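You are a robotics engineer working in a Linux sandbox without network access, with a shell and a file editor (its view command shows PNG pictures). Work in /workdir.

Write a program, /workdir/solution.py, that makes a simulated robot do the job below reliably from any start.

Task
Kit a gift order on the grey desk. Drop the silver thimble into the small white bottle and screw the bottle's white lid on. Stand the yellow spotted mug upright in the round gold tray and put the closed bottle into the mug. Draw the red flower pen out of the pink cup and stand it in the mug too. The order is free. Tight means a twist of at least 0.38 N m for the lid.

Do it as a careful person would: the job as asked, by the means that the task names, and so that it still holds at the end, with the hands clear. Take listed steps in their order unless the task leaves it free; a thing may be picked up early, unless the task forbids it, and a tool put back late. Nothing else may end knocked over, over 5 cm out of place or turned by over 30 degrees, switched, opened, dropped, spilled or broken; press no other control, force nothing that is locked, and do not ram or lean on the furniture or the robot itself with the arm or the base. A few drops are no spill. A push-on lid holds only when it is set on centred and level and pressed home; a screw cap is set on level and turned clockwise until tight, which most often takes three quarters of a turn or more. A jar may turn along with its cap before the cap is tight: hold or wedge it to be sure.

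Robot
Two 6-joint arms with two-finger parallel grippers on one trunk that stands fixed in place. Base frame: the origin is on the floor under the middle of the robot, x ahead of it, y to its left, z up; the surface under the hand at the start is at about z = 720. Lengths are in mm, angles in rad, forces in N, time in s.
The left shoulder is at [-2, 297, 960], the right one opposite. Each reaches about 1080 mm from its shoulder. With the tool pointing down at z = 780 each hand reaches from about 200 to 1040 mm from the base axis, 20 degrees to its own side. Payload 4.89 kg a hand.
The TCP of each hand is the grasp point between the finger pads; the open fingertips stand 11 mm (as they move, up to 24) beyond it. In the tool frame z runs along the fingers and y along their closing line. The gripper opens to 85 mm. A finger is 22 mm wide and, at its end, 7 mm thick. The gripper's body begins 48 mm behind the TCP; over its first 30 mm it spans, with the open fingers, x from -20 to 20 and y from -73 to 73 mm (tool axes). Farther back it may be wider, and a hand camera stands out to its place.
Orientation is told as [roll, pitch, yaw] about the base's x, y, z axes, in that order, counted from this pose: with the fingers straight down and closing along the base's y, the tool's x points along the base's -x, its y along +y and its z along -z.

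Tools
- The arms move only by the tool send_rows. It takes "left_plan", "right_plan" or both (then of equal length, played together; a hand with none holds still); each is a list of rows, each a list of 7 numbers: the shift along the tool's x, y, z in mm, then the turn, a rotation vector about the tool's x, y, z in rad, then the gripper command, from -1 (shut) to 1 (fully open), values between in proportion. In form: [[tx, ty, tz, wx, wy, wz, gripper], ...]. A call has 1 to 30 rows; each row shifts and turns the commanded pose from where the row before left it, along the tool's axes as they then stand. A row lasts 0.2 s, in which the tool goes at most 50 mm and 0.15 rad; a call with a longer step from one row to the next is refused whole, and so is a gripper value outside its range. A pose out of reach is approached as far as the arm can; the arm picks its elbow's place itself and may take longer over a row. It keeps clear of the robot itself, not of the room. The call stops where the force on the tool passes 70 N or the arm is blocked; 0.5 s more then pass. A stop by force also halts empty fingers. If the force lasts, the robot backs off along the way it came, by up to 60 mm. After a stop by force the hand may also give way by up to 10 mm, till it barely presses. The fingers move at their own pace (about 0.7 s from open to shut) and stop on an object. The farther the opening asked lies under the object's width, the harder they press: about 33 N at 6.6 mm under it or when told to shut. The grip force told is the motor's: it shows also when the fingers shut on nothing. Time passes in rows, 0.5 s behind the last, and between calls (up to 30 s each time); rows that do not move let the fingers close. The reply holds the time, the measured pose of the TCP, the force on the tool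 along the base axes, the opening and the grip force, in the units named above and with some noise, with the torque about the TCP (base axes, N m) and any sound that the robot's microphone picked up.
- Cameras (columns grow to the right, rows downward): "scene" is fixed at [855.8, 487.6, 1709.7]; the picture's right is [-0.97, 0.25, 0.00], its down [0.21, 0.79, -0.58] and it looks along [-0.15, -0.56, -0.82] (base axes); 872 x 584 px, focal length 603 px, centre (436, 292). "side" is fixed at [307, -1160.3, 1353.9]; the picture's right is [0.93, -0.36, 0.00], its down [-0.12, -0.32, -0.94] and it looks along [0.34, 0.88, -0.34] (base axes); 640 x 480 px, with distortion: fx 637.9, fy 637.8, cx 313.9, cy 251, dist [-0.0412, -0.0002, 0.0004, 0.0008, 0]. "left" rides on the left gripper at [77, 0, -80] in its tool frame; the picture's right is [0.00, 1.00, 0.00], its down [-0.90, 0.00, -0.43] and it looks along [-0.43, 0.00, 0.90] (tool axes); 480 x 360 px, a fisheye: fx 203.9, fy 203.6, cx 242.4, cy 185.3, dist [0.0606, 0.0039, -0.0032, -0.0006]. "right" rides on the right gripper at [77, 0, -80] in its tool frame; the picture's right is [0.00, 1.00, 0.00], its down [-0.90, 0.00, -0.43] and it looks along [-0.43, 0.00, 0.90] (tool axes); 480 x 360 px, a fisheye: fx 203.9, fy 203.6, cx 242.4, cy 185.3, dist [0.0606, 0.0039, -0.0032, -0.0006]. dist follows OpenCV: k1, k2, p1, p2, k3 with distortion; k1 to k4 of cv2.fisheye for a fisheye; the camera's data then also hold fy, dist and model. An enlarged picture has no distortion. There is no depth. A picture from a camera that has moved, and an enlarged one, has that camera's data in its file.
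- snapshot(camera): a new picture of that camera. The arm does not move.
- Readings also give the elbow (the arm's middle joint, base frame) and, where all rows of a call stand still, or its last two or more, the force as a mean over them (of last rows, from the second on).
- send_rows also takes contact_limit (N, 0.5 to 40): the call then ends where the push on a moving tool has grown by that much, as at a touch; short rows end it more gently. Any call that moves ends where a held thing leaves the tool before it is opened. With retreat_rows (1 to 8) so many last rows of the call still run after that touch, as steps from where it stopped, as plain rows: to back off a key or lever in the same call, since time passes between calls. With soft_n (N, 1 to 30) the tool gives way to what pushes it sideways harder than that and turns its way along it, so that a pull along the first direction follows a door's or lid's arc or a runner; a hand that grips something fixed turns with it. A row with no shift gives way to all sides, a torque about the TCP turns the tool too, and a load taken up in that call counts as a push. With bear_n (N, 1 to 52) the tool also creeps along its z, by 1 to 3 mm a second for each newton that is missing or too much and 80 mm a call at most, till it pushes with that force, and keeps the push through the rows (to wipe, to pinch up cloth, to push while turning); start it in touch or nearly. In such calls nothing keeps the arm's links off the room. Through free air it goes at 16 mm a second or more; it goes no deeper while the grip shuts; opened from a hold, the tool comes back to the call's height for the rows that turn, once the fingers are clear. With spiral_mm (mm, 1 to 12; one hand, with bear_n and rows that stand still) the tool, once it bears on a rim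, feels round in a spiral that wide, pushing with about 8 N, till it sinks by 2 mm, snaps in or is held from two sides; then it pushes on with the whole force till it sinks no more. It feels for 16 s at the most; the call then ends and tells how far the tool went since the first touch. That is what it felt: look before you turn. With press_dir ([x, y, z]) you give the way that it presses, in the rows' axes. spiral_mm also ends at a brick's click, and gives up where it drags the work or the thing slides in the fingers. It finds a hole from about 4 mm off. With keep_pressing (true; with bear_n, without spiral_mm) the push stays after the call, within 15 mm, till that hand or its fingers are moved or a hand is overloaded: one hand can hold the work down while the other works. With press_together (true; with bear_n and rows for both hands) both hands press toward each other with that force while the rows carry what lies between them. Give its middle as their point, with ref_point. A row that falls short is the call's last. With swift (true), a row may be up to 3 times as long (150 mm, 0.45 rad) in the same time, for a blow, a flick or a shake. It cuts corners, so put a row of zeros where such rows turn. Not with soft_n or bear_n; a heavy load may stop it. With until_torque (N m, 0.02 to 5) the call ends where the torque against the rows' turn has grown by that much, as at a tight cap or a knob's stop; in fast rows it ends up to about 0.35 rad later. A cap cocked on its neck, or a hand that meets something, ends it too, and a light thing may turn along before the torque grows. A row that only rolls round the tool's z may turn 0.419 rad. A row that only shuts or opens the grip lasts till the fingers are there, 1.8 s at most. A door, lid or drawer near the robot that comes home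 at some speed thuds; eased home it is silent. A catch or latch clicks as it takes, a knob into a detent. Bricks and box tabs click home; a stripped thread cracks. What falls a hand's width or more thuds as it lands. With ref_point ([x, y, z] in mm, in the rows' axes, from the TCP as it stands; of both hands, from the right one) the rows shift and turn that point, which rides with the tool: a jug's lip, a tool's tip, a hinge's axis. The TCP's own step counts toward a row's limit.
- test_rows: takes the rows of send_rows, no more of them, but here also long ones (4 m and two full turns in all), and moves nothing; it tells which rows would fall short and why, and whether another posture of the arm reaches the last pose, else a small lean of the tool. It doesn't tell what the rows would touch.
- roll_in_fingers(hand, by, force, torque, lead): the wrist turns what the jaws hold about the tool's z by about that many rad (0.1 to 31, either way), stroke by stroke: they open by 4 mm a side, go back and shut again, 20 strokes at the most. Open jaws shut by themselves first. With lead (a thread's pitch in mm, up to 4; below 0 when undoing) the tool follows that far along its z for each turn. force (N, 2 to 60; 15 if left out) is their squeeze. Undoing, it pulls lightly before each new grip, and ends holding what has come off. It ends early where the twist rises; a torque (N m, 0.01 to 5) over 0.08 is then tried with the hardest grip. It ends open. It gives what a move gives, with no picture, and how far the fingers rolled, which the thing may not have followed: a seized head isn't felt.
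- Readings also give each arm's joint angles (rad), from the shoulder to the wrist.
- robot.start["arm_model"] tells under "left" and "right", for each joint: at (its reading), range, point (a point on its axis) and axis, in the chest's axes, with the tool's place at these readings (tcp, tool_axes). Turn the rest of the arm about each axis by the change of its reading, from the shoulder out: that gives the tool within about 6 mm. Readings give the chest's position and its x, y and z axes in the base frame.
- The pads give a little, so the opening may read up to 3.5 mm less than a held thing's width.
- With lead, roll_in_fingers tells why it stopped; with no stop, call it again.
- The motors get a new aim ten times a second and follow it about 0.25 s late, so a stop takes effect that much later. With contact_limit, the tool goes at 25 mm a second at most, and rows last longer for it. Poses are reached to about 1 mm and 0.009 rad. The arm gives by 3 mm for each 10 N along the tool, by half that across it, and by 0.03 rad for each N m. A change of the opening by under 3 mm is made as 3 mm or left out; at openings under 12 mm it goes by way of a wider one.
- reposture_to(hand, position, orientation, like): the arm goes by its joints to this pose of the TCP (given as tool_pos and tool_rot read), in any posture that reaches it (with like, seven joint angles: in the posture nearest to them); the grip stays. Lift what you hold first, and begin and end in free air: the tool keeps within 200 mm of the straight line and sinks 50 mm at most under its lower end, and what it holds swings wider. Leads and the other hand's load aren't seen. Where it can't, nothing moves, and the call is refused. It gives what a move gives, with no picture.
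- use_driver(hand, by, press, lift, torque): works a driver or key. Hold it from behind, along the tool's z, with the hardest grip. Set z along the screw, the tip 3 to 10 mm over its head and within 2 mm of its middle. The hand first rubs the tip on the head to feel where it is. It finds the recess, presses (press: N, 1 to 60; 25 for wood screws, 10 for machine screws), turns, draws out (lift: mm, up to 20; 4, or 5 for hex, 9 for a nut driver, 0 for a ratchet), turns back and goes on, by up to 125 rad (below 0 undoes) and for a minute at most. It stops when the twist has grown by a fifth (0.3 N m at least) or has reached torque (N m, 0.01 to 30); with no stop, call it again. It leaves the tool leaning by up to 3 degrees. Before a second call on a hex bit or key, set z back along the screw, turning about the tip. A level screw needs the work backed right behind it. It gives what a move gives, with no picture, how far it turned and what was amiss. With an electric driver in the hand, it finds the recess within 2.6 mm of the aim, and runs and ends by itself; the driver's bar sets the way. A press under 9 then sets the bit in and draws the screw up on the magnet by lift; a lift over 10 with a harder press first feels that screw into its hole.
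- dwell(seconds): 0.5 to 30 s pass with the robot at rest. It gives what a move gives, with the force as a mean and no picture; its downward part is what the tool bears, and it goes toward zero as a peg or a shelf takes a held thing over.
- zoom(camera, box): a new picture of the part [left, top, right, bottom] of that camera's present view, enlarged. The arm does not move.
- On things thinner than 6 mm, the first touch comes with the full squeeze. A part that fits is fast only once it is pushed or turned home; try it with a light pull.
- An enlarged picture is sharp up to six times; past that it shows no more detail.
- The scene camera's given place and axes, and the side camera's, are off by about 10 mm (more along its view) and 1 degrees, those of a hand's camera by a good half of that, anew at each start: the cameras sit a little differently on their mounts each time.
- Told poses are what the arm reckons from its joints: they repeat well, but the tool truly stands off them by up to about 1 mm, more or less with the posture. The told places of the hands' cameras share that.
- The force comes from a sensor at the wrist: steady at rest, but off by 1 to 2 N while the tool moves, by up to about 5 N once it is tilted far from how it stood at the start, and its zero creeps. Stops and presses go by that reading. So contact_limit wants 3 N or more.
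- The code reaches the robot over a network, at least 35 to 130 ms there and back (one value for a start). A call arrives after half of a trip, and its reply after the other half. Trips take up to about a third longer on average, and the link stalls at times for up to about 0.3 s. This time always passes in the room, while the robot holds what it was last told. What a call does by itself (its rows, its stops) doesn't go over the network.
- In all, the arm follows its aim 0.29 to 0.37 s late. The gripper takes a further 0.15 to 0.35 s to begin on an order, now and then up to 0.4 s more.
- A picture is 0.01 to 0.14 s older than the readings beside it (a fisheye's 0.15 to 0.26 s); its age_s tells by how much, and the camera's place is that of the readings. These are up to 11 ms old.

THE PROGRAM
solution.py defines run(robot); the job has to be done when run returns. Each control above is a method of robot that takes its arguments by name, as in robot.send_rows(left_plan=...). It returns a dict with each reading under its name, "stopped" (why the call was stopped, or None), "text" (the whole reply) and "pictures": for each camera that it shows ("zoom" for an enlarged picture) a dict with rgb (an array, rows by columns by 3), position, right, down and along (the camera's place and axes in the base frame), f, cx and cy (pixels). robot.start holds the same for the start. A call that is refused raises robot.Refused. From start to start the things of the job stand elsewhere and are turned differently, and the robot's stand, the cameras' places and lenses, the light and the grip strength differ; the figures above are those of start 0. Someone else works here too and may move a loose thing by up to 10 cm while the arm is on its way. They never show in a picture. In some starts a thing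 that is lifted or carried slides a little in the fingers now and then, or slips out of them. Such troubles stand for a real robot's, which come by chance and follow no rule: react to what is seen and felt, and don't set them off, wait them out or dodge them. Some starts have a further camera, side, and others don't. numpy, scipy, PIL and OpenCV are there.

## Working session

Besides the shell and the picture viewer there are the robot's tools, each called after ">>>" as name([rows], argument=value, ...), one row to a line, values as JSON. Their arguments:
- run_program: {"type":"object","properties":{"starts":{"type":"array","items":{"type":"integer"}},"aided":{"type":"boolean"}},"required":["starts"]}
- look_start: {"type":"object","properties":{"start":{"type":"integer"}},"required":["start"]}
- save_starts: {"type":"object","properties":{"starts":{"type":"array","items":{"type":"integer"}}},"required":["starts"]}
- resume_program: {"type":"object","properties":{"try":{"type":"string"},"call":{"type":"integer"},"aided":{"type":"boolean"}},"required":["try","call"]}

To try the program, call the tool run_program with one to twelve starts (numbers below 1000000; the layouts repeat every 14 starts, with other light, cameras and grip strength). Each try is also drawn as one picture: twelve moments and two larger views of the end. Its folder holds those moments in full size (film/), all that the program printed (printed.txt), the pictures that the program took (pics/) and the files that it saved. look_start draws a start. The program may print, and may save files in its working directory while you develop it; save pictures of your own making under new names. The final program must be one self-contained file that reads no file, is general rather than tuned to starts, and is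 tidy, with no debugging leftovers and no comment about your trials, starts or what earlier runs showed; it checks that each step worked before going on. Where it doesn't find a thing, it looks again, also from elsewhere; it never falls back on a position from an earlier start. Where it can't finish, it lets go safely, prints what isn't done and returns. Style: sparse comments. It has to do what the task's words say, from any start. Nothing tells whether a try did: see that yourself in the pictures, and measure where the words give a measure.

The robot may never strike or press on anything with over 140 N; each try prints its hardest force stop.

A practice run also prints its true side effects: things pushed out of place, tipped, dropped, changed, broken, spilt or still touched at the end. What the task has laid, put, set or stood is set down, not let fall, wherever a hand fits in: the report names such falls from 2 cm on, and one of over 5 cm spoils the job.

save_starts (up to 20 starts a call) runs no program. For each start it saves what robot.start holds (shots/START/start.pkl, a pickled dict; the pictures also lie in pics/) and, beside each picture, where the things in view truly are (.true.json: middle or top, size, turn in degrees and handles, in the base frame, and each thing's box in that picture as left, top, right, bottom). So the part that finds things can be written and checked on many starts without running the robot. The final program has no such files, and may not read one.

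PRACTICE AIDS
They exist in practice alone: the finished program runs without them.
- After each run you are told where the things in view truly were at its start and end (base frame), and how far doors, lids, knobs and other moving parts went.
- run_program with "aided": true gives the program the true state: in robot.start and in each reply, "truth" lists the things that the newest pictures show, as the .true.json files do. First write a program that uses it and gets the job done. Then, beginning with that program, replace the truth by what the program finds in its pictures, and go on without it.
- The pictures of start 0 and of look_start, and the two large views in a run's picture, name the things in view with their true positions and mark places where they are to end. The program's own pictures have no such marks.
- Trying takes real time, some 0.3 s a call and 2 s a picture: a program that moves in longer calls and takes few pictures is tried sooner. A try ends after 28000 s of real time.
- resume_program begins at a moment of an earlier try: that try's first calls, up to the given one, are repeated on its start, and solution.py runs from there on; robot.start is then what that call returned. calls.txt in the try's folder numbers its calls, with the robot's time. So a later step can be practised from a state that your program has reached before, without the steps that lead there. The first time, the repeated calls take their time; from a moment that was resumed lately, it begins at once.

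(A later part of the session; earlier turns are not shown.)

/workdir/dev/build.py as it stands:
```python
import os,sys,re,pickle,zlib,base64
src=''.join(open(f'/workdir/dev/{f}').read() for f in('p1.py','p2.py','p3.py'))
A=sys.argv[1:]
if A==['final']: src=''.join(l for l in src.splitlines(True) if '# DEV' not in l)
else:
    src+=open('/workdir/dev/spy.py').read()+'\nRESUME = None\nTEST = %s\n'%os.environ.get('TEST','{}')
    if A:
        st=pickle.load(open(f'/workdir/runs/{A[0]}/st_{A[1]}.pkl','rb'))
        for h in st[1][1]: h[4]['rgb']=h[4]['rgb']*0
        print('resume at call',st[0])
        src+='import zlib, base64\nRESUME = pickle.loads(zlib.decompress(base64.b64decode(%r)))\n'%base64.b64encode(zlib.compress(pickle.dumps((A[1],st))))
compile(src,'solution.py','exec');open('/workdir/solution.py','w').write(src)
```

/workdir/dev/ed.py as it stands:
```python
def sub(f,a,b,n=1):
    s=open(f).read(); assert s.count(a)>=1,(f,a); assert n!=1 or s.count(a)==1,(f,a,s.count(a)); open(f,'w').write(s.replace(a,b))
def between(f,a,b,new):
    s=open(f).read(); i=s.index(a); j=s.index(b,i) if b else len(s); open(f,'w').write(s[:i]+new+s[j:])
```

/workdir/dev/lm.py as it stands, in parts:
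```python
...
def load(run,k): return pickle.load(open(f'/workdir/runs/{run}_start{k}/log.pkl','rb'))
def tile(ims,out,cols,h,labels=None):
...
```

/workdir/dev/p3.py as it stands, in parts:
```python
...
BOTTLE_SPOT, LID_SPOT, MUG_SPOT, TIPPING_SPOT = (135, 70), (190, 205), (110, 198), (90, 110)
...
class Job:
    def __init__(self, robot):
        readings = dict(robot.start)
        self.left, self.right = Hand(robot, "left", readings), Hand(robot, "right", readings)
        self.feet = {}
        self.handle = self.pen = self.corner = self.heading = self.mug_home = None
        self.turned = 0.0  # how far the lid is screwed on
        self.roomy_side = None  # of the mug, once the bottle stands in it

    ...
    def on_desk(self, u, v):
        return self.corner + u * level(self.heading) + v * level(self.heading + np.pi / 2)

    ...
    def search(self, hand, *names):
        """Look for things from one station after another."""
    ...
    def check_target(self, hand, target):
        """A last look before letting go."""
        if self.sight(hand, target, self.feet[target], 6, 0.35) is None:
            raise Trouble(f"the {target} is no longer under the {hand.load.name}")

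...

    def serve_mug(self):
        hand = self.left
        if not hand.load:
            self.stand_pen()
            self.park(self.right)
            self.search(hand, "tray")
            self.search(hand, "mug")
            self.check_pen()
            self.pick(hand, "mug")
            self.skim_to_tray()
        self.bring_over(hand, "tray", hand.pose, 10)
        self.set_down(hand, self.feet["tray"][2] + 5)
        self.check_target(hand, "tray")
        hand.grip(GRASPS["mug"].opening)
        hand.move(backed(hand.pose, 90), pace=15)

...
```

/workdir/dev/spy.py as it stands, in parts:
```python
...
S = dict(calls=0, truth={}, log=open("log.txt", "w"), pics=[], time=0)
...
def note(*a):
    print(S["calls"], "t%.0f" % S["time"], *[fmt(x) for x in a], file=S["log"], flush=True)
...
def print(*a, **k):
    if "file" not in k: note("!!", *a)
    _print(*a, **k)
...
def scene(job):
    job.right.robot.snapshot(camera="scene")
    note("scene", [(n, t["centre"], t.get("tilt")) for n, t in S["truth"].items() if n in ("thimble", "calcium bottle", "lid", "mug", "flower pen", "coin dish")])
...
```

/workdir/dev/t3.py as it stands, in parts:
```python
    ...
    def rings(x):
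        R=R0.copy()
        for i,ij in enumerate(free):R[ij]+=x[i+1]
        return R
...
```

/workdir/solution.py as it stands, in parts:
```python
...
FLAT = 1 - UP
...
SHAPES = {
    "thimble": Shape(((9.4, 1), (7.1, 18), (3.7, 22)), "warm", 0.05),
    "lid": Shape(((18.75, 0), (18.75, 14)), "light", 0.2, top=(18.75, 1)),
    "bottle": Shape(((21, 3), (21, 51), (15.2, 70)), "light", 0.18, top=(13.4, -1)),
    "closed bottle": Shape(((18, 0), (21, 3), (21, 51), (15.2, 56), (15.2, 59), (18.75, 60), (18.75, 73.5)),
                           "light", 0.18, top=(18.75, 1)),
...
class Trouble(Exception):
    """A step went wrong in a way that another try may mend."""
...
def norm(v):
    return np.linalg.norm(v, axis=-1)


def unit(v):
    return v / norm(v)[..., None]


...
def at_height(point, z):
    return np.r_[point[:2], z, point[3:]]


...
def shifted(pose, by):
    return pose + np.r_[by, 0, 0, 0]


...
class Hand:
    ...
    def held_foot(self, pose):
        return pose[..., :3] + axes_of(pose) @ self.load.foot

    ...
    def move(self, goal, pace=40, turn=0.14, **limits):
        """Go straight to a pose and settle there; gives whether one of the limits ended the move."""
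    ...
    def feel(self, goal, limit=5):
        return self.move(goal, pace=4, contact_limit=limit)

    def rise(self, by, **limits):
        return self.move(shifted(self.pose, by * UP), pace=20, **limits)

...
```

>>> run_program(starts=[102,103,104,105,106,107,108,109,110,111,112,113])

```text
start 102: the program ran to its end; ended at 636 s after 403 calls; force stops 0; side effects: none; picture: runs/065_start102/film.png
truly, at the start (base frame, mm): thimble middle [694.0, -143.0, 751.0], turned -46.0 degrees; calcium bottle middle [706.0, -270.0, 775.0], turned -144.0 degrees; mug middle [895.0, -259.0, 795.0], turned -45.0 degrees; coin dish middle [803.0, 44.0, 752.0], turned -160.0 degrees; flower pen middle [873.0, -459.0, 830.0], turned -22.0 degrees; lid middle [707.0, -71.0, 747.0], turned -45.0 degrees; scanner lid middle [577.0, -637.0, 880.0], turned to -0.0 degrees (shut 0.0, open 65.0); printer ink door middle [456.0, -569.0, 813.0], turned to -0.0 degrees (shut 0.0, open 85.0); ink cartridge middle [488.0, -601.0, 804.0], turned -135.0 degrees
truly, at the end (base frame, mm): thimble middle [798.0, 48.0, 765.0], turned -47.0 degrees; calcium bottle middle [801.0, 49.0, 785.0], turned -146.0 degrees; mug middle [813.0, 33.0, 801.0], turned -44.0 degrees; coin dish middle [803.0, 44.0, 752.0], turned -160.0 degrees; flower pen middle [821.0, 26.0, 839.0], turned 66.0 degrees; printer ink door middle [456.0, -569.0, 813.0], turned to -0.0 degrees (shut 0.0, open 85.0); scanner lid middle [577.0, -637.0, 880.0], turned to -0.0 degrees (shut 0.0, open 65.0); ink cartridge middle [488.0, -601.0, 804.0], turned -135.0 degrees; printer power key middle [373.0, -730.0, 872.0], slid to -0.0 (shut 0.0, open 2.0); printer middle [548.0,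 -661.0, 854.0], turned -135.0 degrees; printer copy key middle [398.0, -754.0, 872.0], slid to -0.0 (shut 0.0, open 2.0); memo pad middle [767.0, -342.0, 758.0], turned -33.0 degrees; memo pad middle [764.0, -339.0, 746.0], turned -45.0 degrees; printer scan key middle [423.0, -779.0, 872.0], slid to -0.0 (shut 0.0, open 2.0)
truly, parts that move: scanner lid turns from 0 (shut) to 65 (open) degrees: -0 at the start, -0 to -0 on the way, -0 at the end; printer ink door turns from 0 (shut) to 85 (open) degrees: -0 at the start, -0 to -0 on the way, -0 at the end; monitor power key slides from 0 (shut) to 2 (open) mm: -0 at the start, -0 to -0 on the way, -0 at the end; printer power key slides from 0 (shut) to 2 (open) mm: -0 at the start, -0 to -0 on the way, -0 at the end; printer copy key slides from 0 (shut) to 2 (open) mm: -0 at the start, -0 to -0 on the way, -0 at the end; printer scan key slides from 0 (shut) to 2 (open) mm: -0 at the start, -0 to -0 on the way, -0 at the end; top desk drawer slides from 0 (shut) to 336 (open) mm: 0 at the start, 0 to 0 on the way, 0 at the end; keyboard tray slides from 0 (shut) to 250 (open) mm: 0 at the start, 0 to 0 on the way, 0 at the end
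Trouble: the right hand missed the thimble.
The gift order is kitted.

start 103: the program ran to its end; ended at 632 s after 380 calls; force stops 0; side effects: none; picture: runs/065_start103/film.png
truly, at the start (base frame, mm): thimble middle [696.0, -176.0, 751.0], turned 18.0 degrees; calcium bottle middle [850.0, -116.0, 775.0], turned 83.0 degrees; mug middle [966.0, -258.0, 795.0], turned -45.0 degrees; coin dish middle [957.0, 126.0, 752.0], turned 9.0 degrees; flower pen middle [944.0, -458.0, 830.0], turned -22.0 degrees; printer ink door middle [527.0, -569.0, 813.0], turned to -0.0 degrees (shut 0.0, open 85.0); scanner lid middle [648.0, -637.0, 880.0], turned to -0.0 degrees (shut 0.0, open 65.0); ink cartridge middle [559.0, -601.0, 804.0], turned -135.0 degrees; memo pad middle [837.0, -342.0, 758.0], turned -33.0 degrees; memo pad middle [835.0, -339.0, 746.0], turned -45.0 degrees; printer middle [619.0, -661.0, 854.0], turned -135.0 degrees; printer power key middle [444.0, -730.0, 872.0], slid to -0.0 (shut 0.0, open 2.0)
truly, at the end (base frame, mm): thimble middle [953.0, 134.0, 765.0], turned 2.0 degrees; calcium bottle middle [957.0, 130.0, 785.0], turned 81.0 degrees; mug middle [966.0, 116.0, 801.0], turned -47.0 degrees; coin dish middle [957.0, 126.0, 752.0], turned 9.0 degrees; flower pen middle [971.0, 103.0, 839.0], turned 82.0 degrees; printer ink door middle [527.0, -569.0, 813.0], turned to -0.0 degrees (shut 0.0, open 85.0); ink cartridge middle [559.0, -601.0, 804.0], turned -135.0 degrees; scanner lid middle [648.0, -637.0, 880.0], turned to -0.0 degrees (shut 0.0, open 65.0); printer power key middle [444.0, -730.0, 872.0], slid to -0.0 (shut 0.0, open 2.0); printer copy key middle [469.0, -754.0, 872.0], slid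 to -0.0 (shut 0.0, open 2.0); printer middle [619.0, -661.0, 854.0], turned -135.0 degrees; printer scan key middle [494.0, -779.0, 872.0], slid to -0.0 (shut 0.0, open 2.0)
truly, parts that move: printer ink door turns from 0 (shut) to 85 (open) degrees: -0 at the start, -0 to -0 on the way, -0 at the end; scanner lid turns from 0 (shut) to 65 (open) degrees: -0 at the start, -0 to -0 on the way, -0 at the end; printer power key slides from 0 (shut) to 2 (open) mm: -0 at the start, -0 to -0 on the way, -0 at the end; monitor power key slides from 0 (shut) to 2 (open) mm: -0 at the start, -0 to -0 on the way, -0 at the end; printer copy key slides from 0 (shut) to 2 (open) mm: -0 at the start, -0 to -0 on the way, -0 at the end; printer scan key slides from 0 (shut) to 2 (open) mm: -0 at the start, -0 to -0 on the way, -0 at the end; top desk drawer slides from 0 (shut) to 336 (open) mm: 0 at the start, 0 to 0 on the way, 0 at the end; keyboard tray slides from 0 (shut) to 250 (open) mm: 0 at the start, 0 to 0 on the way, 0 at the end
The gift order is kitted.

start 104: the program ran to its end; ended at 603 s after 386 calls; force stops 0; side effects: none; picture: runs/065_start104/film.png
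truly, at the start (base frame, mm): thimble middle [785.0, -141.0, 751.0], turned 17.0 degrees; calcium bottle middle [513.0, -129.0, 775.0], turned -94.0 degrees; mug middle [895.0, -259.0, 795.0], turned -45.0 degrees; coin dish middle [928.0, 74.0, 752.0], turned -133.0 degrees; flower pen middle [873.0, -459.0, 830.0], turned -22.0 degrees; lid middle [707.0, -71.0, 747.0], turned -45.0 degrees; scanner lid middle [577.0, -637.0, 880.0], turned to -0.0 degrees (shut 0.0, open 65.0); printer ink door middle [456.0, -569.0, 813.0], turned to -0.0 degrees (shut 0.0, open 85.0); ink cartridge middle [488.0, -601.0, 804.0], turned -135.0 degrees; memo pad middle [767.0, -342.0, 758.0], turned -33.0 degrees
truly, at the end (base frame, mm): thimble middle [925.0, 76.0, 762.0], turned -7.0 degrees; calcium bottle middle [927.0, 79.0, 785.0], turned -98.0 degrees; mug middle [937.0, 64.0, 801.0], turned -47.0 degrees; coin dish middle [928.0, 74.0, 752.0], turned -133.0 degrees; flower pen middle [942.0, 52.0, 839.0], turned 55.0 degrees; printer ink door middle [456.0, -569.0, 813.0], turned to -0.0 degrees (shut 0.0, open 85.0); scanner lid middle [577.0, -637.0, 880.0], turned to -0.0 degrees (shut 0.0, open 65.0); ink cartridge middle [488.0, -601.0, 804.0], turned -135.0 degrees; printer power key middle [373.0, -730.0, 872.0], slid to -0.0 (shut 0.0, open 2.0); printer middle [548.0, -661.0, 854.0], turned -135.0 degrees; printer copy key middle [398.0, -754.0, 872.0], slid to -0.0 (shut 0.0, open 2.0); memo pad middle [767.0, -342.0, 758.0], turned -33.0 degrees; memo pad middle [764.0, -339.0, 746.0], turned -45.0 degrees; printer scan key middle [423.0, -779.0, 872.0], slid to -0.0 (shut 0.0, open 2.0)
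truly, parts that move: scanner lid turns from 0 (shut) to 65 (open) degrees: -0 at the start, -0 to -0 on the way, -0 at the end; printer ink door turns from 0 (shut) to 85 (open) degrees: -0 at the start, -0 to -0 on the way, -0 at the end; printer power key slides from 0 (shut) to 2 (open) mm: -0 at the start, -0 to -0 on the way, -0 at the end; printer copy key slides from 0 (shut) to 2 (open) mm: -0 at the start, -0 to -0 on the way, -0 at the end; printer scan key slides from 0 (shut) to 2 (open) mm: -0 at the start, -0 to -0 on the way, -0 at the end; monitor power key slides from 0 (shut) to 2 (open) mm: -0 at the start, -0 to -0 on the way, -0 at the end; top desk drawer slides from 0 (shut) to 336 (open) mm: 0 at the start, 0 to 0 on the way, 0 at the end; keyboard tray slides from 0 (shut) to 250 (open) mm: 0 at the start, 0 to 0 on the way, 0 at the end
The gift order is kitted.

start 105: the program ran to its end; ended at 597 s after 374 calls; force stops 0; side effects: none; picture: runs/065_start105/film.png
truly, at the start (base frame, mm): thimble middle [750.0, -218.0, 751.0], turned -69.0 degrees; calcium bottle middle [745.0, -135.0, 775.0], turned 169.0 degrees; mug middle [895.0, -259.0, 795.0], turned -45.0 degrees; coin dish middle [931.0, 107.0, 752.0], turned 129.0 degrees; flower pen middle [873.0, -459.0, 830.0], turned -22.0 degrees; scanner lid middle [577.0, -637.0, 880.0], turned to -0.0 degrees (shut 0.0, open 65.0); memo pad middle [767.0, -342.0, 758.0], turned -33.0 degrees; memo pad middle [764.0, -339.0, 746.0], turned -45.0 degrees; printer ink door middle [456.0, -569.0, 813.0], turned to -0.0 degrees (shut 0.0, open 85.0); ink cartridge middle [488.0, -601.0, 804.0], turned -135.0 degrees; pen cup middle [902.0, -464.0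, 795.0], turned -45.0 degrees; printer middle [548.0, -661.0, 854.0], turned -135.0 degrees
truly, at the end (base frame, mm): thimble middle [928.0, 112.0, 765.0], turned -89.0 degrees; calcium bottle middle [931.0, 113.0, 785.0], turned 164.0 degrees; mug middle [942.0, 98.0, 801.0], turned -46.0 degrees; coin dish middle [931.0, 107.0, 752.0], turned 129.0 degrees; flower pen middle [947.0, 87.0, 839.0], turned 68.0 degrees; printer ink door middle [456.0, -569.0, 813.0], turned to -0.0 degrees (shut 0.0, open 85.0); scanner lid middle [577.0, -637.0, 880.0], turned to -0.0 degrees (shut 0.0, open 65.0); ink cartridge middle [488.0, -601.0, 804.0], turned -135.0 degrees; printer power key middle [373.0, -730.0, 872.0], slid to -0.0 (shut 0.0, open 2.0); printer middle [548.0, -661.0, 854.0], turned -135.0 degrees; printer copy key middle [398.0, -754.0, 872.0], slid to -0.0 (shut 0.0, open 2.0); memo pad middle [767.0, -342.0, 758.0], turned -33.0 degrees; memo pad middle [764.0, -339.0, 746.0], turned -45.0 degrees; printer scan key middle [423.0, -779.0, 872.0], slid to -0.0 (shut 0.0, open 2.0)
truly, parts that move: scanner lid turns from 0 (shut) to 65 (open) degrees: -0 at the start, -0 to -0 on the way, -0 at the end; printer ink door turns from 0 (shut) to 85 (open) degrees: -0 at the start, -0 to -0 on the way, -0 at the end; monitor power key slides from 0 (shut) to 2 (open) mm: -0 at the start, -0 to -0 on the way, -0 at the end; printer power key slides from 0 (shut) to 2 (open) mm: -0 at the start, -0 to -0 on the way, -0 at the end; printer copy key slides from 0 (shut) to 2 (open) mm: -0 at the start, -0 to -0 on the way, -0 at the end; printer scan key slides from 0 (shut) to 2 (open) mm: -0 at the start, -0 to -0 on the way, -0 at the end; top desk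 drawer slides from 0 (shut) to 336 (open) mm: 0 at the start, 0 to 0 on the way, 0 at the end; keyboard tray slides from 0 (shut) to 250 (open) mm: 0 at the start, 0 to 0 on the way, 0 at the end
The gift order is kitted.

start 106: the program ran to its end; ended at 598 s after 378 calls; force stops 0; side effects: none; picture: runs/065_start106/film.png
truly, at the start (base frame, mm): thimble middle [562.0, -165.0, 751.0], turned 91.0 degrees; calcium bottle middle [670.0, -274.0, 775.0], turned 85.0 degrees; mug middle [860.0, -294.0, 795.0], turned -45.0 degrees; coin dish middle [870.0, 31.0, 752.0], turned 138.0 degrees; flower pen middle [838.0, -494.0, 830.0], turned -22.0 degrees; scanner lid middle [541.0, -672.0, 880.0], turned to -0.0 degrees (shut 0.0, open 65.0); printer ink door middle [420.0, -604.0, 813.0], turned to -0.0 degrees (shut 0.0, open 85.0); ink cartridge middle [453.0, -636.0, 804.0], turned -135.0 degrees; memo pad middle [731.0, -378.0, 758.0], turned -33.0 degrees; memo pad middle [728.0, -375.0, 746.0], turned -45.0 degrees
truly, at the end (base frame, mm): thimble middle [877.0, 37.0, 765.0], turned 96.0 degrees; calcium bottle middle [873.0, 37.0, 785.0], turned 84.0 degrees; mug middle [884.0, 22.0, 801.0], turned -43.0 degrees; coin dish middle [870.0, 31.0, 752.0], turned 138.0 degrees; flower pen middle [890.0, 11.0, 839.0], turned 88.0 degrees; printer ink door middle [420.0, -604.0, 813.0], turned to -0.0 degrees (shut 0.0, open 85.0); scanner lid middle [541.0, -672.0, 880.0], turned to -0.0 degrees (shut 0.0, open 65.0); ink cartridge middle [453.0, -636.0, 804.0], turned -135.0 degrees; memo pad middle [731.0, -378.0, 758.0], turned -33.0 degrees; memo pad middle [728.0, -375.0, 746.0], turned -45.0 degrees; printer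 middle [512.0, -696.0, 854.0], turned -135.0 degrees; printer power key middle [338.0, -765.0, 872.0], slid to -0.0 (shut 0.0, open 2.0)
truly, parts that move: scanner lid turns from 0 (shut) to 65 (open) degrees: -0 at the start, -0 to -0 on the way, -0 at the end; printer ink door turns from 0 (shut) to 85 (open) degrees: -0 at the start, -0 to -0 on the way, -0 at the end; monitor power key slides from 0 (shut) to 2 (open) mm: -0 at the start, -0 to -0 on the way, -0 at the end; printer power key slides from 0 (shut) to 2 (open) mm: -0 at the start, -0 to -0 on the way, -0 at the end; keyboard tray slides from 0 (shut) to 250 (open) mm: 0 at the start, 0 to 0 on the way, 0 at the end; top desk drawer slides from 0 (shut) to 336 (open) mm: 0 at the start, 0 to 0 on the way, 0 at the end
The gift order is kitted.

start 107: the program ran to its end; ended at 594 s after 365 calls; force stops 0; side effects: none; picture: runs/065_start107/film.png
truly, at the start (base frame, mm): thimble middle [692.0, -307.0, 751.0], turned 67.0 degrees; calcium bottle middle [772.0, -210.0, 775.0], turned -136.0 degrees; mug middle [869.0, -292.0, 795.0], turned -40.0 degrees; coin dish middle [880.0, -24.0, 752.0], turned 92.0 degrees; flower pen middle [909.0, -494.0, 830.0], turned -22.0 degrees; printer ink door middle [491.0, -604.0, 813.0], turned to -0.0 degrees (shut 0.0, open 85.0); scanner lid middle [612.0, -672.0, 880.0], turned to -0.0 degrees (shut 0.0, open 65.0); ink cartridge middle [524.0, -636.0, 804.0], turned -135.0 degrees; lid middle [743.0, -106.0, 747.0], turned -45.0 degrees; printer power key middle [409.0, -765.0, 872.0], slid to -0.0 (shut 0.0, open 2.0)
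truly, at the end (base frame, mm): thimble middle [880.0, -15.0, 765.0], turned 40.0 degrees; calcium bottle middle [882.0, -20.0, 785.0], turned -135.0 degrees; mug middle [894.0, -34.0, 801.0], turned -37.0 degrees; coin dish middle [880.0, -24.0, 752.0], turned 92.0 degrees; flower pen middle [897.0, -47.0, 839.0], turned 78.0 degrees; printer ink door middle [491.0, -604.0, 813.0], turned to -0.0 degrees (shut 0.0, open 85.0); ink cartridge middle [524.0, -636.0, 804.0], turned -135.0 degrees; scanner lid middle [612.0, -672.0, 880.0], turned to -0.0 degrees (shut 0.0, open 65.0); printer power key middle [409.0, -765.0, 872.0], slid to -0.0 (shut 0.0, open 2.0); printer middle [583.0, -696.0, 854.0], turned -135.0 degrees; printer copy key middle [434.0, -790.0, 872.0], slid to -0.0 (shut 0.0, open 2.0); memo pad middle [802.0, -377.0, 758.0], turned -33.0 degrees
truly, parts that move: printer ink door turns from 0 (shut) to 85 (open) degrees: -0 at the start, -0 to -0 on the way, -0 at the end; scanner lid turns from 0 (shut) to 65 (open) degrees: -0 at the start, -0 to -0 on the way, -0 at the end; printer power key slides from 0 (shut) to 2 (open) mm: -0 at the start, -0 to -0 on the way, -0 at the end; monitor power key slides from 0 (shut) to 2 (open) mm: -0 at the start, -0 to -0 on the way, -0 at the end; printer copy key slides from 0 (shut) to 2 (open) mm: -0 at the start, -0 to -0 on the way, -0 at the end; top desk drawer slides from 0 (shut) to 336 (open) mm: 0 at the start, 0 to 0 on the way, 0 at the end; keyboard tray slides from 0 (shut) to 250 (open) mm: 0 at the start, 0 to 0 on the way, 0 at the end
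The gift order is kitted.

start 108: the program ran to its end; ended at 644 s after 430 calls; force stops 0; side effects: none; picture: runs/065_start108/film.png
truly, at the start (base frame, mm): thimble middle [644.0, -57.0, 751.0], turned 26.0 degrees; calcium bottle middle [661.0, -164.0, 775.0], turned 2.0 degrees; mug middle [931.0, -223.0, 795.0], turned -45.0 degrees; coin dish middle [864.0, 97.0, 752.0], turned -149.0 degrees; flower pen middle [909.0, -423.0, 830.0], turned -22.0 degrees; scanner lid middle [612.0, -601.0, 880.0], turned to -0.0 degrees (shut 0.0, open 65.0); printer ink door middle [491.0, -533.0, 813.0], turned to -0.0 degrees (shut 0.0, open 85.0); ink cartridge middle [523.0, -565.0, 804.0], turned -135.0 degrees; printer middle [583.0, -625.0, 854.0], turned -135.0 degrees; lid middle [742.0, -35.0, 747.0], turned -45.0 degrees; printer power key middle [409.0, -694.0, 872.0], slid to -0.0 (shut 0.0, open 2.0); printer copy key middle [434.0, -719.0, 872.0], slid to -0.0 (shut 0.0, open 2.0); printer scan key middle [459.0, -744.0, 872.0], slid to -0.0 (shut 0.0, open 2.0); memo pad middle [802.0, -307.0, 758.0], turned -33.0 degrees; memo pad middle [799.0, -304.0, 746.0], turned -45.0 degrees
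truly, at the end (base frame, mm): thimble middle [865.0, 106.0, 765.0], turned 3.0 degrees; calcium bottle middle [869.0, 102.0, 785.0], turned 7.0 degrees; mug middle [882.0, 87.0, 801.0], turned -40.0 degrees; coin dish middle [864.0, 96.0, 752.0], turned -149.0 degrees; flower pen middle [888.0, 77.0, 839.0], turned 62.0 degrees; printer ink door middle [491.0, -533.0, 813.0], turned to -0.0 degrees (shut 0.0, open 85.0); scanner lid middle [612.0, -601.0, 880.0], turned to -0.0 degrees (shut 0.0, open 65.0); ink cartridge middle [523.0, -565.0, 804.0], turned -135.0 degrees; printer power key middle [409.0, -694.0, 872.0], slid to -0.0 (shut 0.0, open 2.0); printer copy key middle [434.0, -719.0, 872.0], slid to -0.0 (shut 0.0, open 2.0); printer middle [583.0, -625.0, 854.0], turned -135.0 degrees; printer scan key middle [459.0, -744.0, 872.0], slid to -0.0 (shut 0.0, open 2.0)
truly, parts that move: scanner lid turns from 0 (shut) to 65 (open) degrees: -0 at the start, -0 to -0 on the way, -0 at the end; printer ink door turns from 0 (shut) to 85 (open) degrees: -0 at the start, -0 to -0 on the way, -0 at the end; printer power key slides from 0 (shut) to 2 (open) mm: -0 at the start, -0 to -0 on the way, -0 at the end; printer copy key slides from 0 (shut) to 2 (open) mm: -0 at the start, -0 to -0 on the way, -0 at the end; printer scan key slides from 0 (shut) to 2 (open) mm: -0 at the start, -0 to -0 on the way, -0 at the end; monitor power key slides from 0 (shut) to 2 (open) mm: -0 at the start, -0 to -0 on the way, -0 at the end; top desk drawer slides from 0 (shut) to 336 (open) mm: 0 at the start, 0 to 0 on the way, 0 at the end; keyboard tray slides from 0 (shut) to 250 (open) mm: 0 at the start, 0 to 0 on the way, 0 at the end
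Trouble: the mug slid in the fingers or met something.
The gift order is kitted.

start 109: the program ran to its end; ended at 607 s after 390 calls; force stops 0; side effects: none; picture: runs/065_start109/film.png
truly, at the start (base frame, mm): thimble middle [617.0, -74.0, 751.0], turned 22.0 degrees; calcium bottle middle [748.0, -139.0, 775.0], turned -130.0 degrees; mug middle [899.0, -241.0, 795.0], turned -41.0 degrees; coin dish middle [911.0, 4.0, 752.0], turned -85.0 degrees; flower pen middle [944.0, -459.0, 830.0], turned -22.0 degrees; scanner lid middle [648.0, -637.0, 880.0], turned to -0.0 degrees (shut 0.0, open 65.0); printer ink door middle [526.0, -569.0, 813.0], turned to -0.0 degrees (shut 0.0, open 85.0); ink cartridge middle [559.0, -601.0, 804.0], turned -135.0 degrees; printer power key middle [444.0, -730.0, 872.0], slid to -0.0 (shut 0.0, open 2.0); printer copy key middle [469.0, -754.0, 872.0], slid to -0.0 (shut 0.0, open 2.0); printer middle [618.0, -661.0, 854.0], turned -135.0 degrees; printer scan key middle [494.0, -779.0, 872.0], slid to -0.0 (shut 0.0, open 2.0)
truly, at the end (base frame, mm): thimble middle [916.0, 7.0, 765.0], turned 60.0 degrees; calcium bottle middle [912.0, 12.0, 785.0], turned -130.0 degrees; mug middle [923.0, -5.0, 801.0], turned -40.0 degrees; coin dish middle [911.0, 4.0, 752.0], turned -85.0 degrees; flower pen middle [929.0, -15.0, 838.0], turned 82.0 degrees; printer ink door middle [526.0, -569.0, 813.0], turned to -0.0 degrees (shut 0.0, open 85.0); ink cartridge middle [559.0, -601.0, 804.0], turned -135.0 degrees; scanner lid middle [648.0, -637.0, 880.0], turned to -0.0 degrees (shut 0.0, open 65.0); printer power key middle [444.0, -730.0, 872.0], slid to -0.0 (shut 0.0, open 2.0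); printer copy key middle [469.0, -754.0, 872.0], slid to -0.0 (shut 0.0, open 2.0); printer middle [618.0, -661.0, 854.0], turned -135.0 degrees; printer scan key middle [494.0, -779.0, 872.0], slid to -0.0 (shut 0.0, open 2.0)
truly, parts that move: scanner lid turns from 0 (shut) to 65 (open) degrees: -0 at the start, -0 to -0 on the way, -0 at the end; printer ink door turns from 0 (shut) to 85 (open) degrees: -0 at the start, -0 to -0 on the way, -0 at the end; printer power key slides from 0 (shut) to 2 (open) mm: -0 at the start, -0 to -0 on the way, -0 at the end; printer copy key slides from 0 (shut) to 2 (open) mm: -0 at the start, -0 to -0 on the way, -0 at the end; printer scan key slides from 0 (shut) to 2 (open) mm: -0 at the start, -0 to -0 on the way, -0 at the end; monitor power key slides from 0 (shut) to 2 (open) mm: -0 at the start, -0 to -0 on the way, -0 at the end; top desk drawer slides from 0 (shut) to 336 (open) mm: 0 at the start, 0 to 0 on the way, 0 at the end; keyboard tray slides from 0 (shut) to 250 (open) mm: 0 at the start, 0 to 0 on the way, 0 at the end
The gift order is kitted.

start 110: the program ran to its end; ended at 698 s after 420 calls; force stops 0; side effects: none; picture: runs/065_start110/film.png
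truly, at the start (base frame, mm): thimble middle [503.0, -122.0, 751.0], turned 80.0 degrees; calcium bottle middle [772.0, -216.0, 775.0], turned -57.0 degrees; mug middle [895.0, -258.0, 795.0], turned -45.0 degrees; coin dish middle [900.0, 110.0, 752.0], turned -171.0 degrees; flower pen middle [874.0, -458.0, 830.0], turned -22.0 degrees; scanner lid middle [577.0, -637.0, 880.0], turned to -0.0 degrees (shut 0.0, open 65.0); printer ink door middle [456.0, -569.0, 813.0], turned to -0.0 degrees (shut 0.0, open 85.0); ink cartridge middle [488.0, -601.0, 804.0], turned -135.0 degrees; memo pad middle [767.0, -342.0, 758.0], turned -33.0 degrees; memo pad middle [764.0, -339.0, 746.0], turned -45.0 degrees; printer middle [548.0, -661.0, 854.0], turned -135.0 degrees; pen cup middle [902.0, -463.0, 795.0], turned -45.0 degrees; printer power key middle [374.0, -730.0, 872.0], slid to -0.0 (shut 0.0, open 2.0); printer copy key middle [398.0, -754.0, 872.0], slid to -0.0 (shut 0.0, open 2.0)
truly, at the end (base frame, mm): thimble middle [897.0, 114.0, 765.0], turned 2.0 degrees; calcium bottle middle [898.0, 118.0, 785.0], turned -71.0 degrees; mug middle [909.0, 102.0, 801.0], turned -45.0 degrees; coin dish middle [900.0, 110.0, 752.0], turned -171.0 degrees; flower pen middle [916.0, 94.0, 838.0], turned 61.0 degrees; printer ink door middle [456.0, -569.0, 813.0], turned to -0.0 degrees (shut 0.0, open 85.0); scanner lid middle [577.0, -637.0, 880.0], turned to -0.0 degrees (shut 0.0, open 65.0); ink cartridge middle [488.0, -601.0, 804.0], turned -135.0 degrees; printer power key middle [374.0, -730.0, 872.0], slid to -0.0 (shut 0.0, open 2.0); printer middle [548.0, -661.0, 854.0], turned -135.0 degrees; printer copy key middle [398.0, -754.0, 872.0], slid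 to -0.0 (shut 0.0, open 2.0); memo pad middle [767.0, -342.0, 758.0], turned -33.0 degrees; memo pad middle [764.0, -339.0, 746.0], turned -45.0 degrees; printer scan key middle [423.0, -779.0, 872.0], slid to -0.0 (shut 0.0, open 2.0)
truly, parts that move: scanner lid turns from 0 (shut) to 65 (open) degrees: -0 at the start, -0 to -0 on the way, -0 at the end; printer ink door turns from 0 (shut) to 85 (open) degrees: -0 at the start, -0 to -0 on the way, -0 at the end; printer power key slides from 0 (shut) to 2 (open) mm: -0 at the start, -0 to -0 on the way, -0 at the end; printer copy key slides from 0 (shut) to 2 (open) mm: -0 at the start, -0 to -0 on the way, -0 at the end; monitor power key slides from 0 (shut) to 2 (open) mm: -0 at the start, -0 to -0 on the way, -0 at the end; printer scan key slides from 0 (shut) to 2 (open) mm: -0 at the start, -0 to -0 on the way, -0 at the end; top desk drawer slides from 0 (shut) to 336 (open) mm: 0 at the start, 0 to 0 on the way, 0 at the end; keyboard tray slides from 0 (shut) to 250 (open) mm: 0 at the start, 0 to 0 on the way, 0 at the end
Trouble: the right hand came to bear on something.
The gift order is kitted.

start 111: the program ran to its end; ended at 682 s after 434 calls; force stops 0; side effects: coin dish was pushed out of place; picture: runs/065_start111/film.png
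truly, at the start (base frame, mm): thimble middle [510.0, -196.0, 751.0], turned -18.0 degrees; calcium bottle middle [603.0, -316.0, 775.0], turned -32.0 degrees; mug middle [860.0, -294.0, 795.0], turned -45.0 degrees; coin dish middle [792.0, -31.0, 752.0], turned -88.0 degrees; flower pen middle [838.0, -494.0, 830.0], turned -22.0 degrees; scanner lid middle [542.0, -672.0, 880.0], turned to -0.0 degrees (shut 0.0, open 65.0); printer ink door middle [421.0, -604.0, 813.0], turned to -0.0 degrees (shut 0.0, open 85.0); ink cartridge middle [453.0, -636.0, 804.0], turned -135.0 degrees; printer middle [513.0, -696.0, 854.0], turned -135.0 degrees; printer power key middle [338.0, -765.0, 872.0], slid to -0.0 (shut 0.0, open 2.0); printer copy key middle [363.0, -790.0, 872.0], slid to -0.0 (shut 0.0, open 2.0); printer scan key middle [388.0, -814.0, 872.0], slid to -0.0 (shut 0.0, open 2.0); lid middle [672.0, -106.0, 747.0], turned -45.0 degrees
truly, at the end (base frame, mm): thimble middle [865.0, -5.0, 762.0], turned 22.0 degrees; calcium bottle middle [862.0, -5.0, 785.0], turned -50.0 degrees; mug middle [865.0, -23.0, 801.0], turned -68.0 degrees; coin dish middle [862.0, -13.0, 752.0], turned -88.0 degrees; flower pen middle [848.0, -32.0, 839.0], turned -11.0 degrees; printer ink door middle [421.0, -604.0, 813.0], turned to -0.0 degrees (shut 0.0, open 85.0); scanner lid middle [542.0, -672.0, 880.0], turned to -0.0 degrees (shut 0.0, open 65.0); ink cartridge middle [453.0, -636.0, 804.0], turned -135.0 degrees; memo pad middle [731.0, -377.0, 758.0], turned -33.0 degrees; memo pad middle [728.0, -374.0, 746.0], turned -45.0 degrees; printer middle [513.0, -696.0, 854.0], turned -135.0 degrees; printer power key middle [338.0, -765.0, 872.0], slid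 to -0.0 (shut 0.0, open 2.0)
truly, parts that move: scanner lid turns from 0 (shut) to 65 (open) degrees: -0 at the start, -0 to -0 on the way, -0 at the end; printer ink door turns from 0 (shut) to 85 (open) degrees: -0 at the start, -0 to -0 on the way, -0 at the end; printer power key slides from 0 (shut) to 2 (open) mm: -0 at the start, -0 to -0 on the way, -0 at the end; printer copy key slides from 0 (shut) to 2 (open) mm: -0 at the start, -0 to -0 on the way, -0 at the end; printer scan key slides from 0 (shut) to 2 (open) mm: -0 at the start, -0 to -0 on the way, -0 at the end; monitor power key slides from 0 (shut) to 2 (open) mm: -0 at the start, -0 to -0 on the way, -0 at the end; keyboard tray slides from 0 (shut) to 250 (open) mm: 0 at the start, 0 to 0 on the way, 0 at the end; top desk drawer slides from 0 (shut) to 336 (open) mm: 0 at the start, 0 to 0 on the way, 0 at the end
Trouble: the mug slipped out of the left hand.
The gift order is kitted.

start 112: the program ran to its end; ended at 635 s after 405 calls; force stops 0; side effects: none; picture: runs/065_start112/film.png
truly, at the start (base frame, mm): thimble middle [581.0, -146.0, 751.0], turned -91.0 degrees; calcium bottle middle [672.0, -156.0, 775.0], turned 147.0 degrees; mug middle [931.0, -223.0, 795.0], turned -45.0 degrees; coin dish middle [988.0, 180.0, 752.0], turned 109.0 degrees; flower pen middle [909.0, -423.0, 830.0], turned -22.0 degrees; scanner lid middle [612.0, -602.0, 880.0], turned to -0.0 degrees (shut 0.0, open 65.0); printer ink door middle [491.0, -533.0, 813.0], turned to -0.0 degrees (shut 0.0, open 85.0); memo pad middle [802.0, -307.0, 758.0], turned -33.0 degrees; memo pad middle [799.0, -304.0, 746.0], turned -45.0 degrees; printer middle [583.0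, -625.0, 854.0], turned -135.0 degrees; lid middle [742.0, -35.0, 747.0], turned -45.0 degrees
truly, at the end (base frame, mm): thimble middle [988.0, 181.0, 765.0], turned -90.0 degrees; calcium bottle middle [987.0, 186.0, 785.0], turned 149.0 degrees; mug middle [997.0, 169.0, 801.0], turned -47.0 degrees; coin dish middle [988.0, 180.0, 752.0], turned 110.0 degrees; flower pen middle [1004.0, 162.0, 838.0], turned 43.0 degrees; printer ink door middle [491.0, -533.0, 813.0], turned to -0.0 degrees (shut 0.0, open 85.0); scanner lid middle [612.0, -602.0, 880.0], turned to -0.0 degrees (shut 0.0, open 65.0); ink cartridge middle [523.0, -566.0, 804.0], turned -135.0 degrees; printer power key middle [409.0, -694.0, 872.0], slid to -0.0 (shut 0.0, open 2.0); printer copy key middle [433.0, -719.0, 872.0], slid to -0.0 (shut 0.0, open 2.0); printer middle [583.0, -625.0, 854.0], turned -135.0 degrees; printer scan key middle [458.0, -744.0, 872.0], slid to -0.0 (shut 0.0, open 2.0)
truly, parts that move: scanner lid turns from 0 (shut) to 65 (open) degrees: -0 at the start, -0 to -0 on the way, -0 at the end; printer ink door turns from 0 (shut) to 85 (open) degrees: -0 at the start, -0 to -0 on the way, -0 at the end; monitor power key slides from 0 (shut) to 2 (open) mm: -0 at the start, -0 to -0 on the way, -0 at the end; printer power key slides from 0 (shut) to 2 (open) mm: -0 at the start, -0 to -0 on the way, -0 at the end; printer copy key slides from 0 (shut) to 2 (open) mm: -0 at the start, -0 to -0 on the way, -0 at the end; printer scan key slides from 0 (shut) to 2 (open) mm: -0 at the start, -0 to -0 on the way, -0 at the end; top desk drawer slides from 0 (shut) to 336 (open) mm: 0 at the start, 0 to 0 on the way, 0 at the end; keyboard tray slides from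 0 (shut) to 250 (open) mm: 0 at the start, 0 to 0 on the way, 0 at the end
The gift order is kitted.

start 113: the program ran to its end; ended at 660 s after 417 calls; force stops 0; side effects: none; picture: runs/065_start113/film.png
truly, at the start (base frame, mm): thimble middle [686.0, -120.0, 751.0], turned 125.0 degrees; calcium bottle middle [755.0, -286.0, 775.0], turned 50.0 degrees; mug middle [931.0, -294.0, 795.0], turned -45.0 degrees; coin dish middle [897.0, 49.0, 752.0], turned 73.0 degrees; flower pen middle [909.0, -494.0, 830.0], turned -22.0 degrees; scanner lid middle [612.0, -672.0, 880.0], turned to -0.0 degrees (shut 0.0, open 65.0); printer ink door middle [491.0, -604.0, 813.0], turned to -0.0 degrees (shut 0.0, open 85.0); ink cartridge middle [523.0, -636.0, 804.0], turned -135.0 degrees; memo pad middle [802.0, -378.0, 758.0], turned -33.0 degrees; memo pad middle [799.0, -375.0, 746.0], turned -45.0 degrees; printer middle [583.0, -696.0, 854.0], turned -135.0 degrees
truly, at the end (base frame, mm): thimble middle [891.0, 53.0, 765.0], turned 75.0 degrees; calcium bottle middle [897.0, 56.0, 785.0], turned 51.0 degrees; mug middle [910.0, 40.0, 801.0], turned -41.0 degrees; coin dish middle [897.0, 49.0, 752.0], turned 73.0 degrees; flower pen middle [915.0, 29.0, 838.0], turned 38.0 degrees; printer ink door middle [491.0, -604.0, 813.0], turned to -0.0 degrees (shut 0.0, open 85.0); ink cartridge middle [523.0, -636.0, 804.0], turned -135.0 degrees; scanner lid middle [612.0, -672.0, 880.0], turned to -0.0 degrees (shut 0.0, open 65.0); printer power key middle [409.0, -765.0, 872.0], slid to -0.0 (shut 0.0, open 2.0); printer middle [583.0, -696.0, 854.0], turned -135.0 degrees; printer copy key middle [433.0, -790.0, 872.0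], slid to -0.0 (shut 0.0, open 2.0); memo pad middle [802.0, -378.0, 758.0], turned -33.0 degrees
truly, parts that move: scanner lid turns from 0 (shut) to 65 (open) degrees: -0 at the start, -0 to -0 on the way, -0 at the end; printer ink door turns from 0 (shut) to 85 (open) degrees: -0 at the start, -0 to -0 on the way, -0 at the end; monitor power key slides from 0 (shut) to 2 (open) mm: -0 at the start, -0 to -0 on the way, -0 at the end; printer power key slides from 0 (shut) to 2 (open) mm: -0 at the start, -0 to -0 on the way, -0 at the end; printer copy key slides from 0 (shut) to 2 (open) mm: -0 at the start, -0 to -0 on the way, -0 at the end; top desk drawer slides from 0 (shut) to 336 (open) mm: 0 at the start, 0 to 0 on the way, 0 at the end; keyboard tray slides from 0 (shut) to 250 (open) mm: 0 at the start, 0 to 0 on the way, 0 at the end
Trouble: the mug slid in the fingers or met something.
The gift order is kitted.
```

```bash
cd /workdir/runs/065_start111; python3 - <<'E'
import json,glob,numpy as np,sys,cv2
sys.path.insert(0,'/workdir/dev');import lm
from PIL import Image
rd=lambda p:np.array(Image.open(p).convert('RGB'))
p=sorted(glob.glob('pics/*.png'))[-24:]
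print(' | '.join(q[5:8]+str(np.round(json.load(open(q[:-3]+'json'))['position']).astype(int)) for q in p[:14]))
lm.tile([cv2.resize(rd(q),(170,170),interpolation=cv2.INTER_AREA) for q in p],'/workdir/dev/seq111.png',8,170,[q[5:8] for q in p])
E
tail -78 calls.txt | head -40 | awk '{printf "%s:%s:%s ", $1,$2,substr($4,1,1)}'
```

```text
371[ 630  -98 1104] | 372[ 630  -98 1104] | 382[ 692  -32 1064] | 383[ 692  -32 1064] | 390[ 530  -98 1065] | 391[ 530  -98 1065] | 394[ 628   52 1061] | 399[ 555  -29 1061] | 406[555  -5 948] | 429[ 692  -31 1065] | 430[ 692  -31 1065] | 432[ 690  -32 1065] | 433[ 690  -31 1065] | 436[ 738  114 1046]
357:576.4:s 358:577.8:s 359:579.1:s 360:579.2:z 361:582.0:s 362:585.1:s 363:586.5:s 364:587.8:s 365:589.3:s 366:590.6:s 367:594.1:s 368:595.5:s 369:597.1:s 370:598.6:s 371:599.9:s 372:601.2:s 373:603.5:s 374:605.4:s 375:606.7:s 376:608.1:s 377:609.4:s 378:611.9:s 379:613.2:s 380:614.6:s 381:615.9:s 382:616.0:z 383:616.3:z 384:617.7:s 385:617.8:z 386:618.0:z 387:620.0:s 388:621.3:s 389:621.5:z 390:621.8:z 391:623.5:s 392:624.8:s 393:626.1:s 394:627.4:s 395:627.5:z 396:629.3:s 
```

View /workdir/dev/seq111.png

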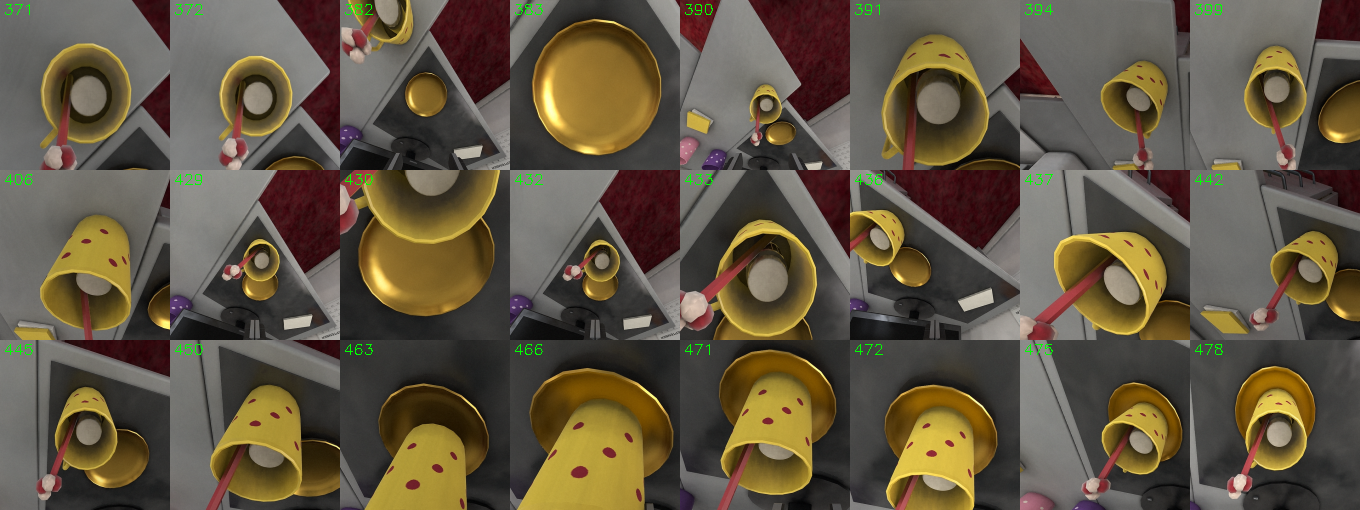

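```bash
cd /workdir/dev; python3 - <<'E'
from ed import *
sub('p3.py','self.heading = self.mug_home = None','self.heading = self.mug_home = self.tray_home = None')
sub('p3.py','''    def serve_mug(self):
''','''    def draw_tray_back(self):
        """If the mug has shoved the tray ahead of it, pull that back from inside with the mug's foot."""
        hand, back = self.left, self.tray_home - self.feet["tray"]
        if norm(back) < 30 or unit(back) @ unit(self.on_desk(*MUG_SPOT) - self.tray_home) < 0.5:
            return
        slack = (SHAPES["tray"].rings[0][0] - SHAPES["mug"].rings[0][0]) * unit(back)
        hand.rise(5)
        hand.feel(shifted(hand.pose, back + slack), 6)
        hand.move(shifted(hand.pose, -slack), pace=8)
        self.feet["tray"] = at_height(hand.held_foot(hand.pose), self.tray_home[2])
        raise Trouble("the tray was shoved along and had to be drawn back")

    def serve_mug(self):
''')
sub('p3.py','''            self.search(hand, "tray")
            self.search(hand, "mug")
''','''            self.search(hand, "tray")
            if self.tray_home is None:
                self.tray_home = self.feet["tray"]
            self.search(hand, "mug")
''')
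sub('p3.py','''        self.check_target(hand, "tray")
''','''        self.draw_tray_back()
        self.check_target(hand, "tray")
''')
E
cat > trayshove.py <<'E'
import os
os.system('python3 build.py')
open('/workdir/solution.py','a').write('''
_over = Job.bring_over
def bring_over(job, hand, target, *a, **k):
    if target == "tray" and not S.get("shoved"):
        S["shoved"] = d = S["rng"].uniform(50, 100)
        hand.rise(9); to = (job.feet["tray"] - hand.held_foot(hand.pose)) * FLAT
        hand.move(shifted(hand.pose, to + (d - 105) * unit(to)), 25); note("TEST shove", d); scene(job)
    return _over(job, hand, target, *a, **k)
Job.bring_over = bring_over
''')
E
python3 trayshove.py; grep -c "draw_tray_back" ../solution.py
```

```text
2
```

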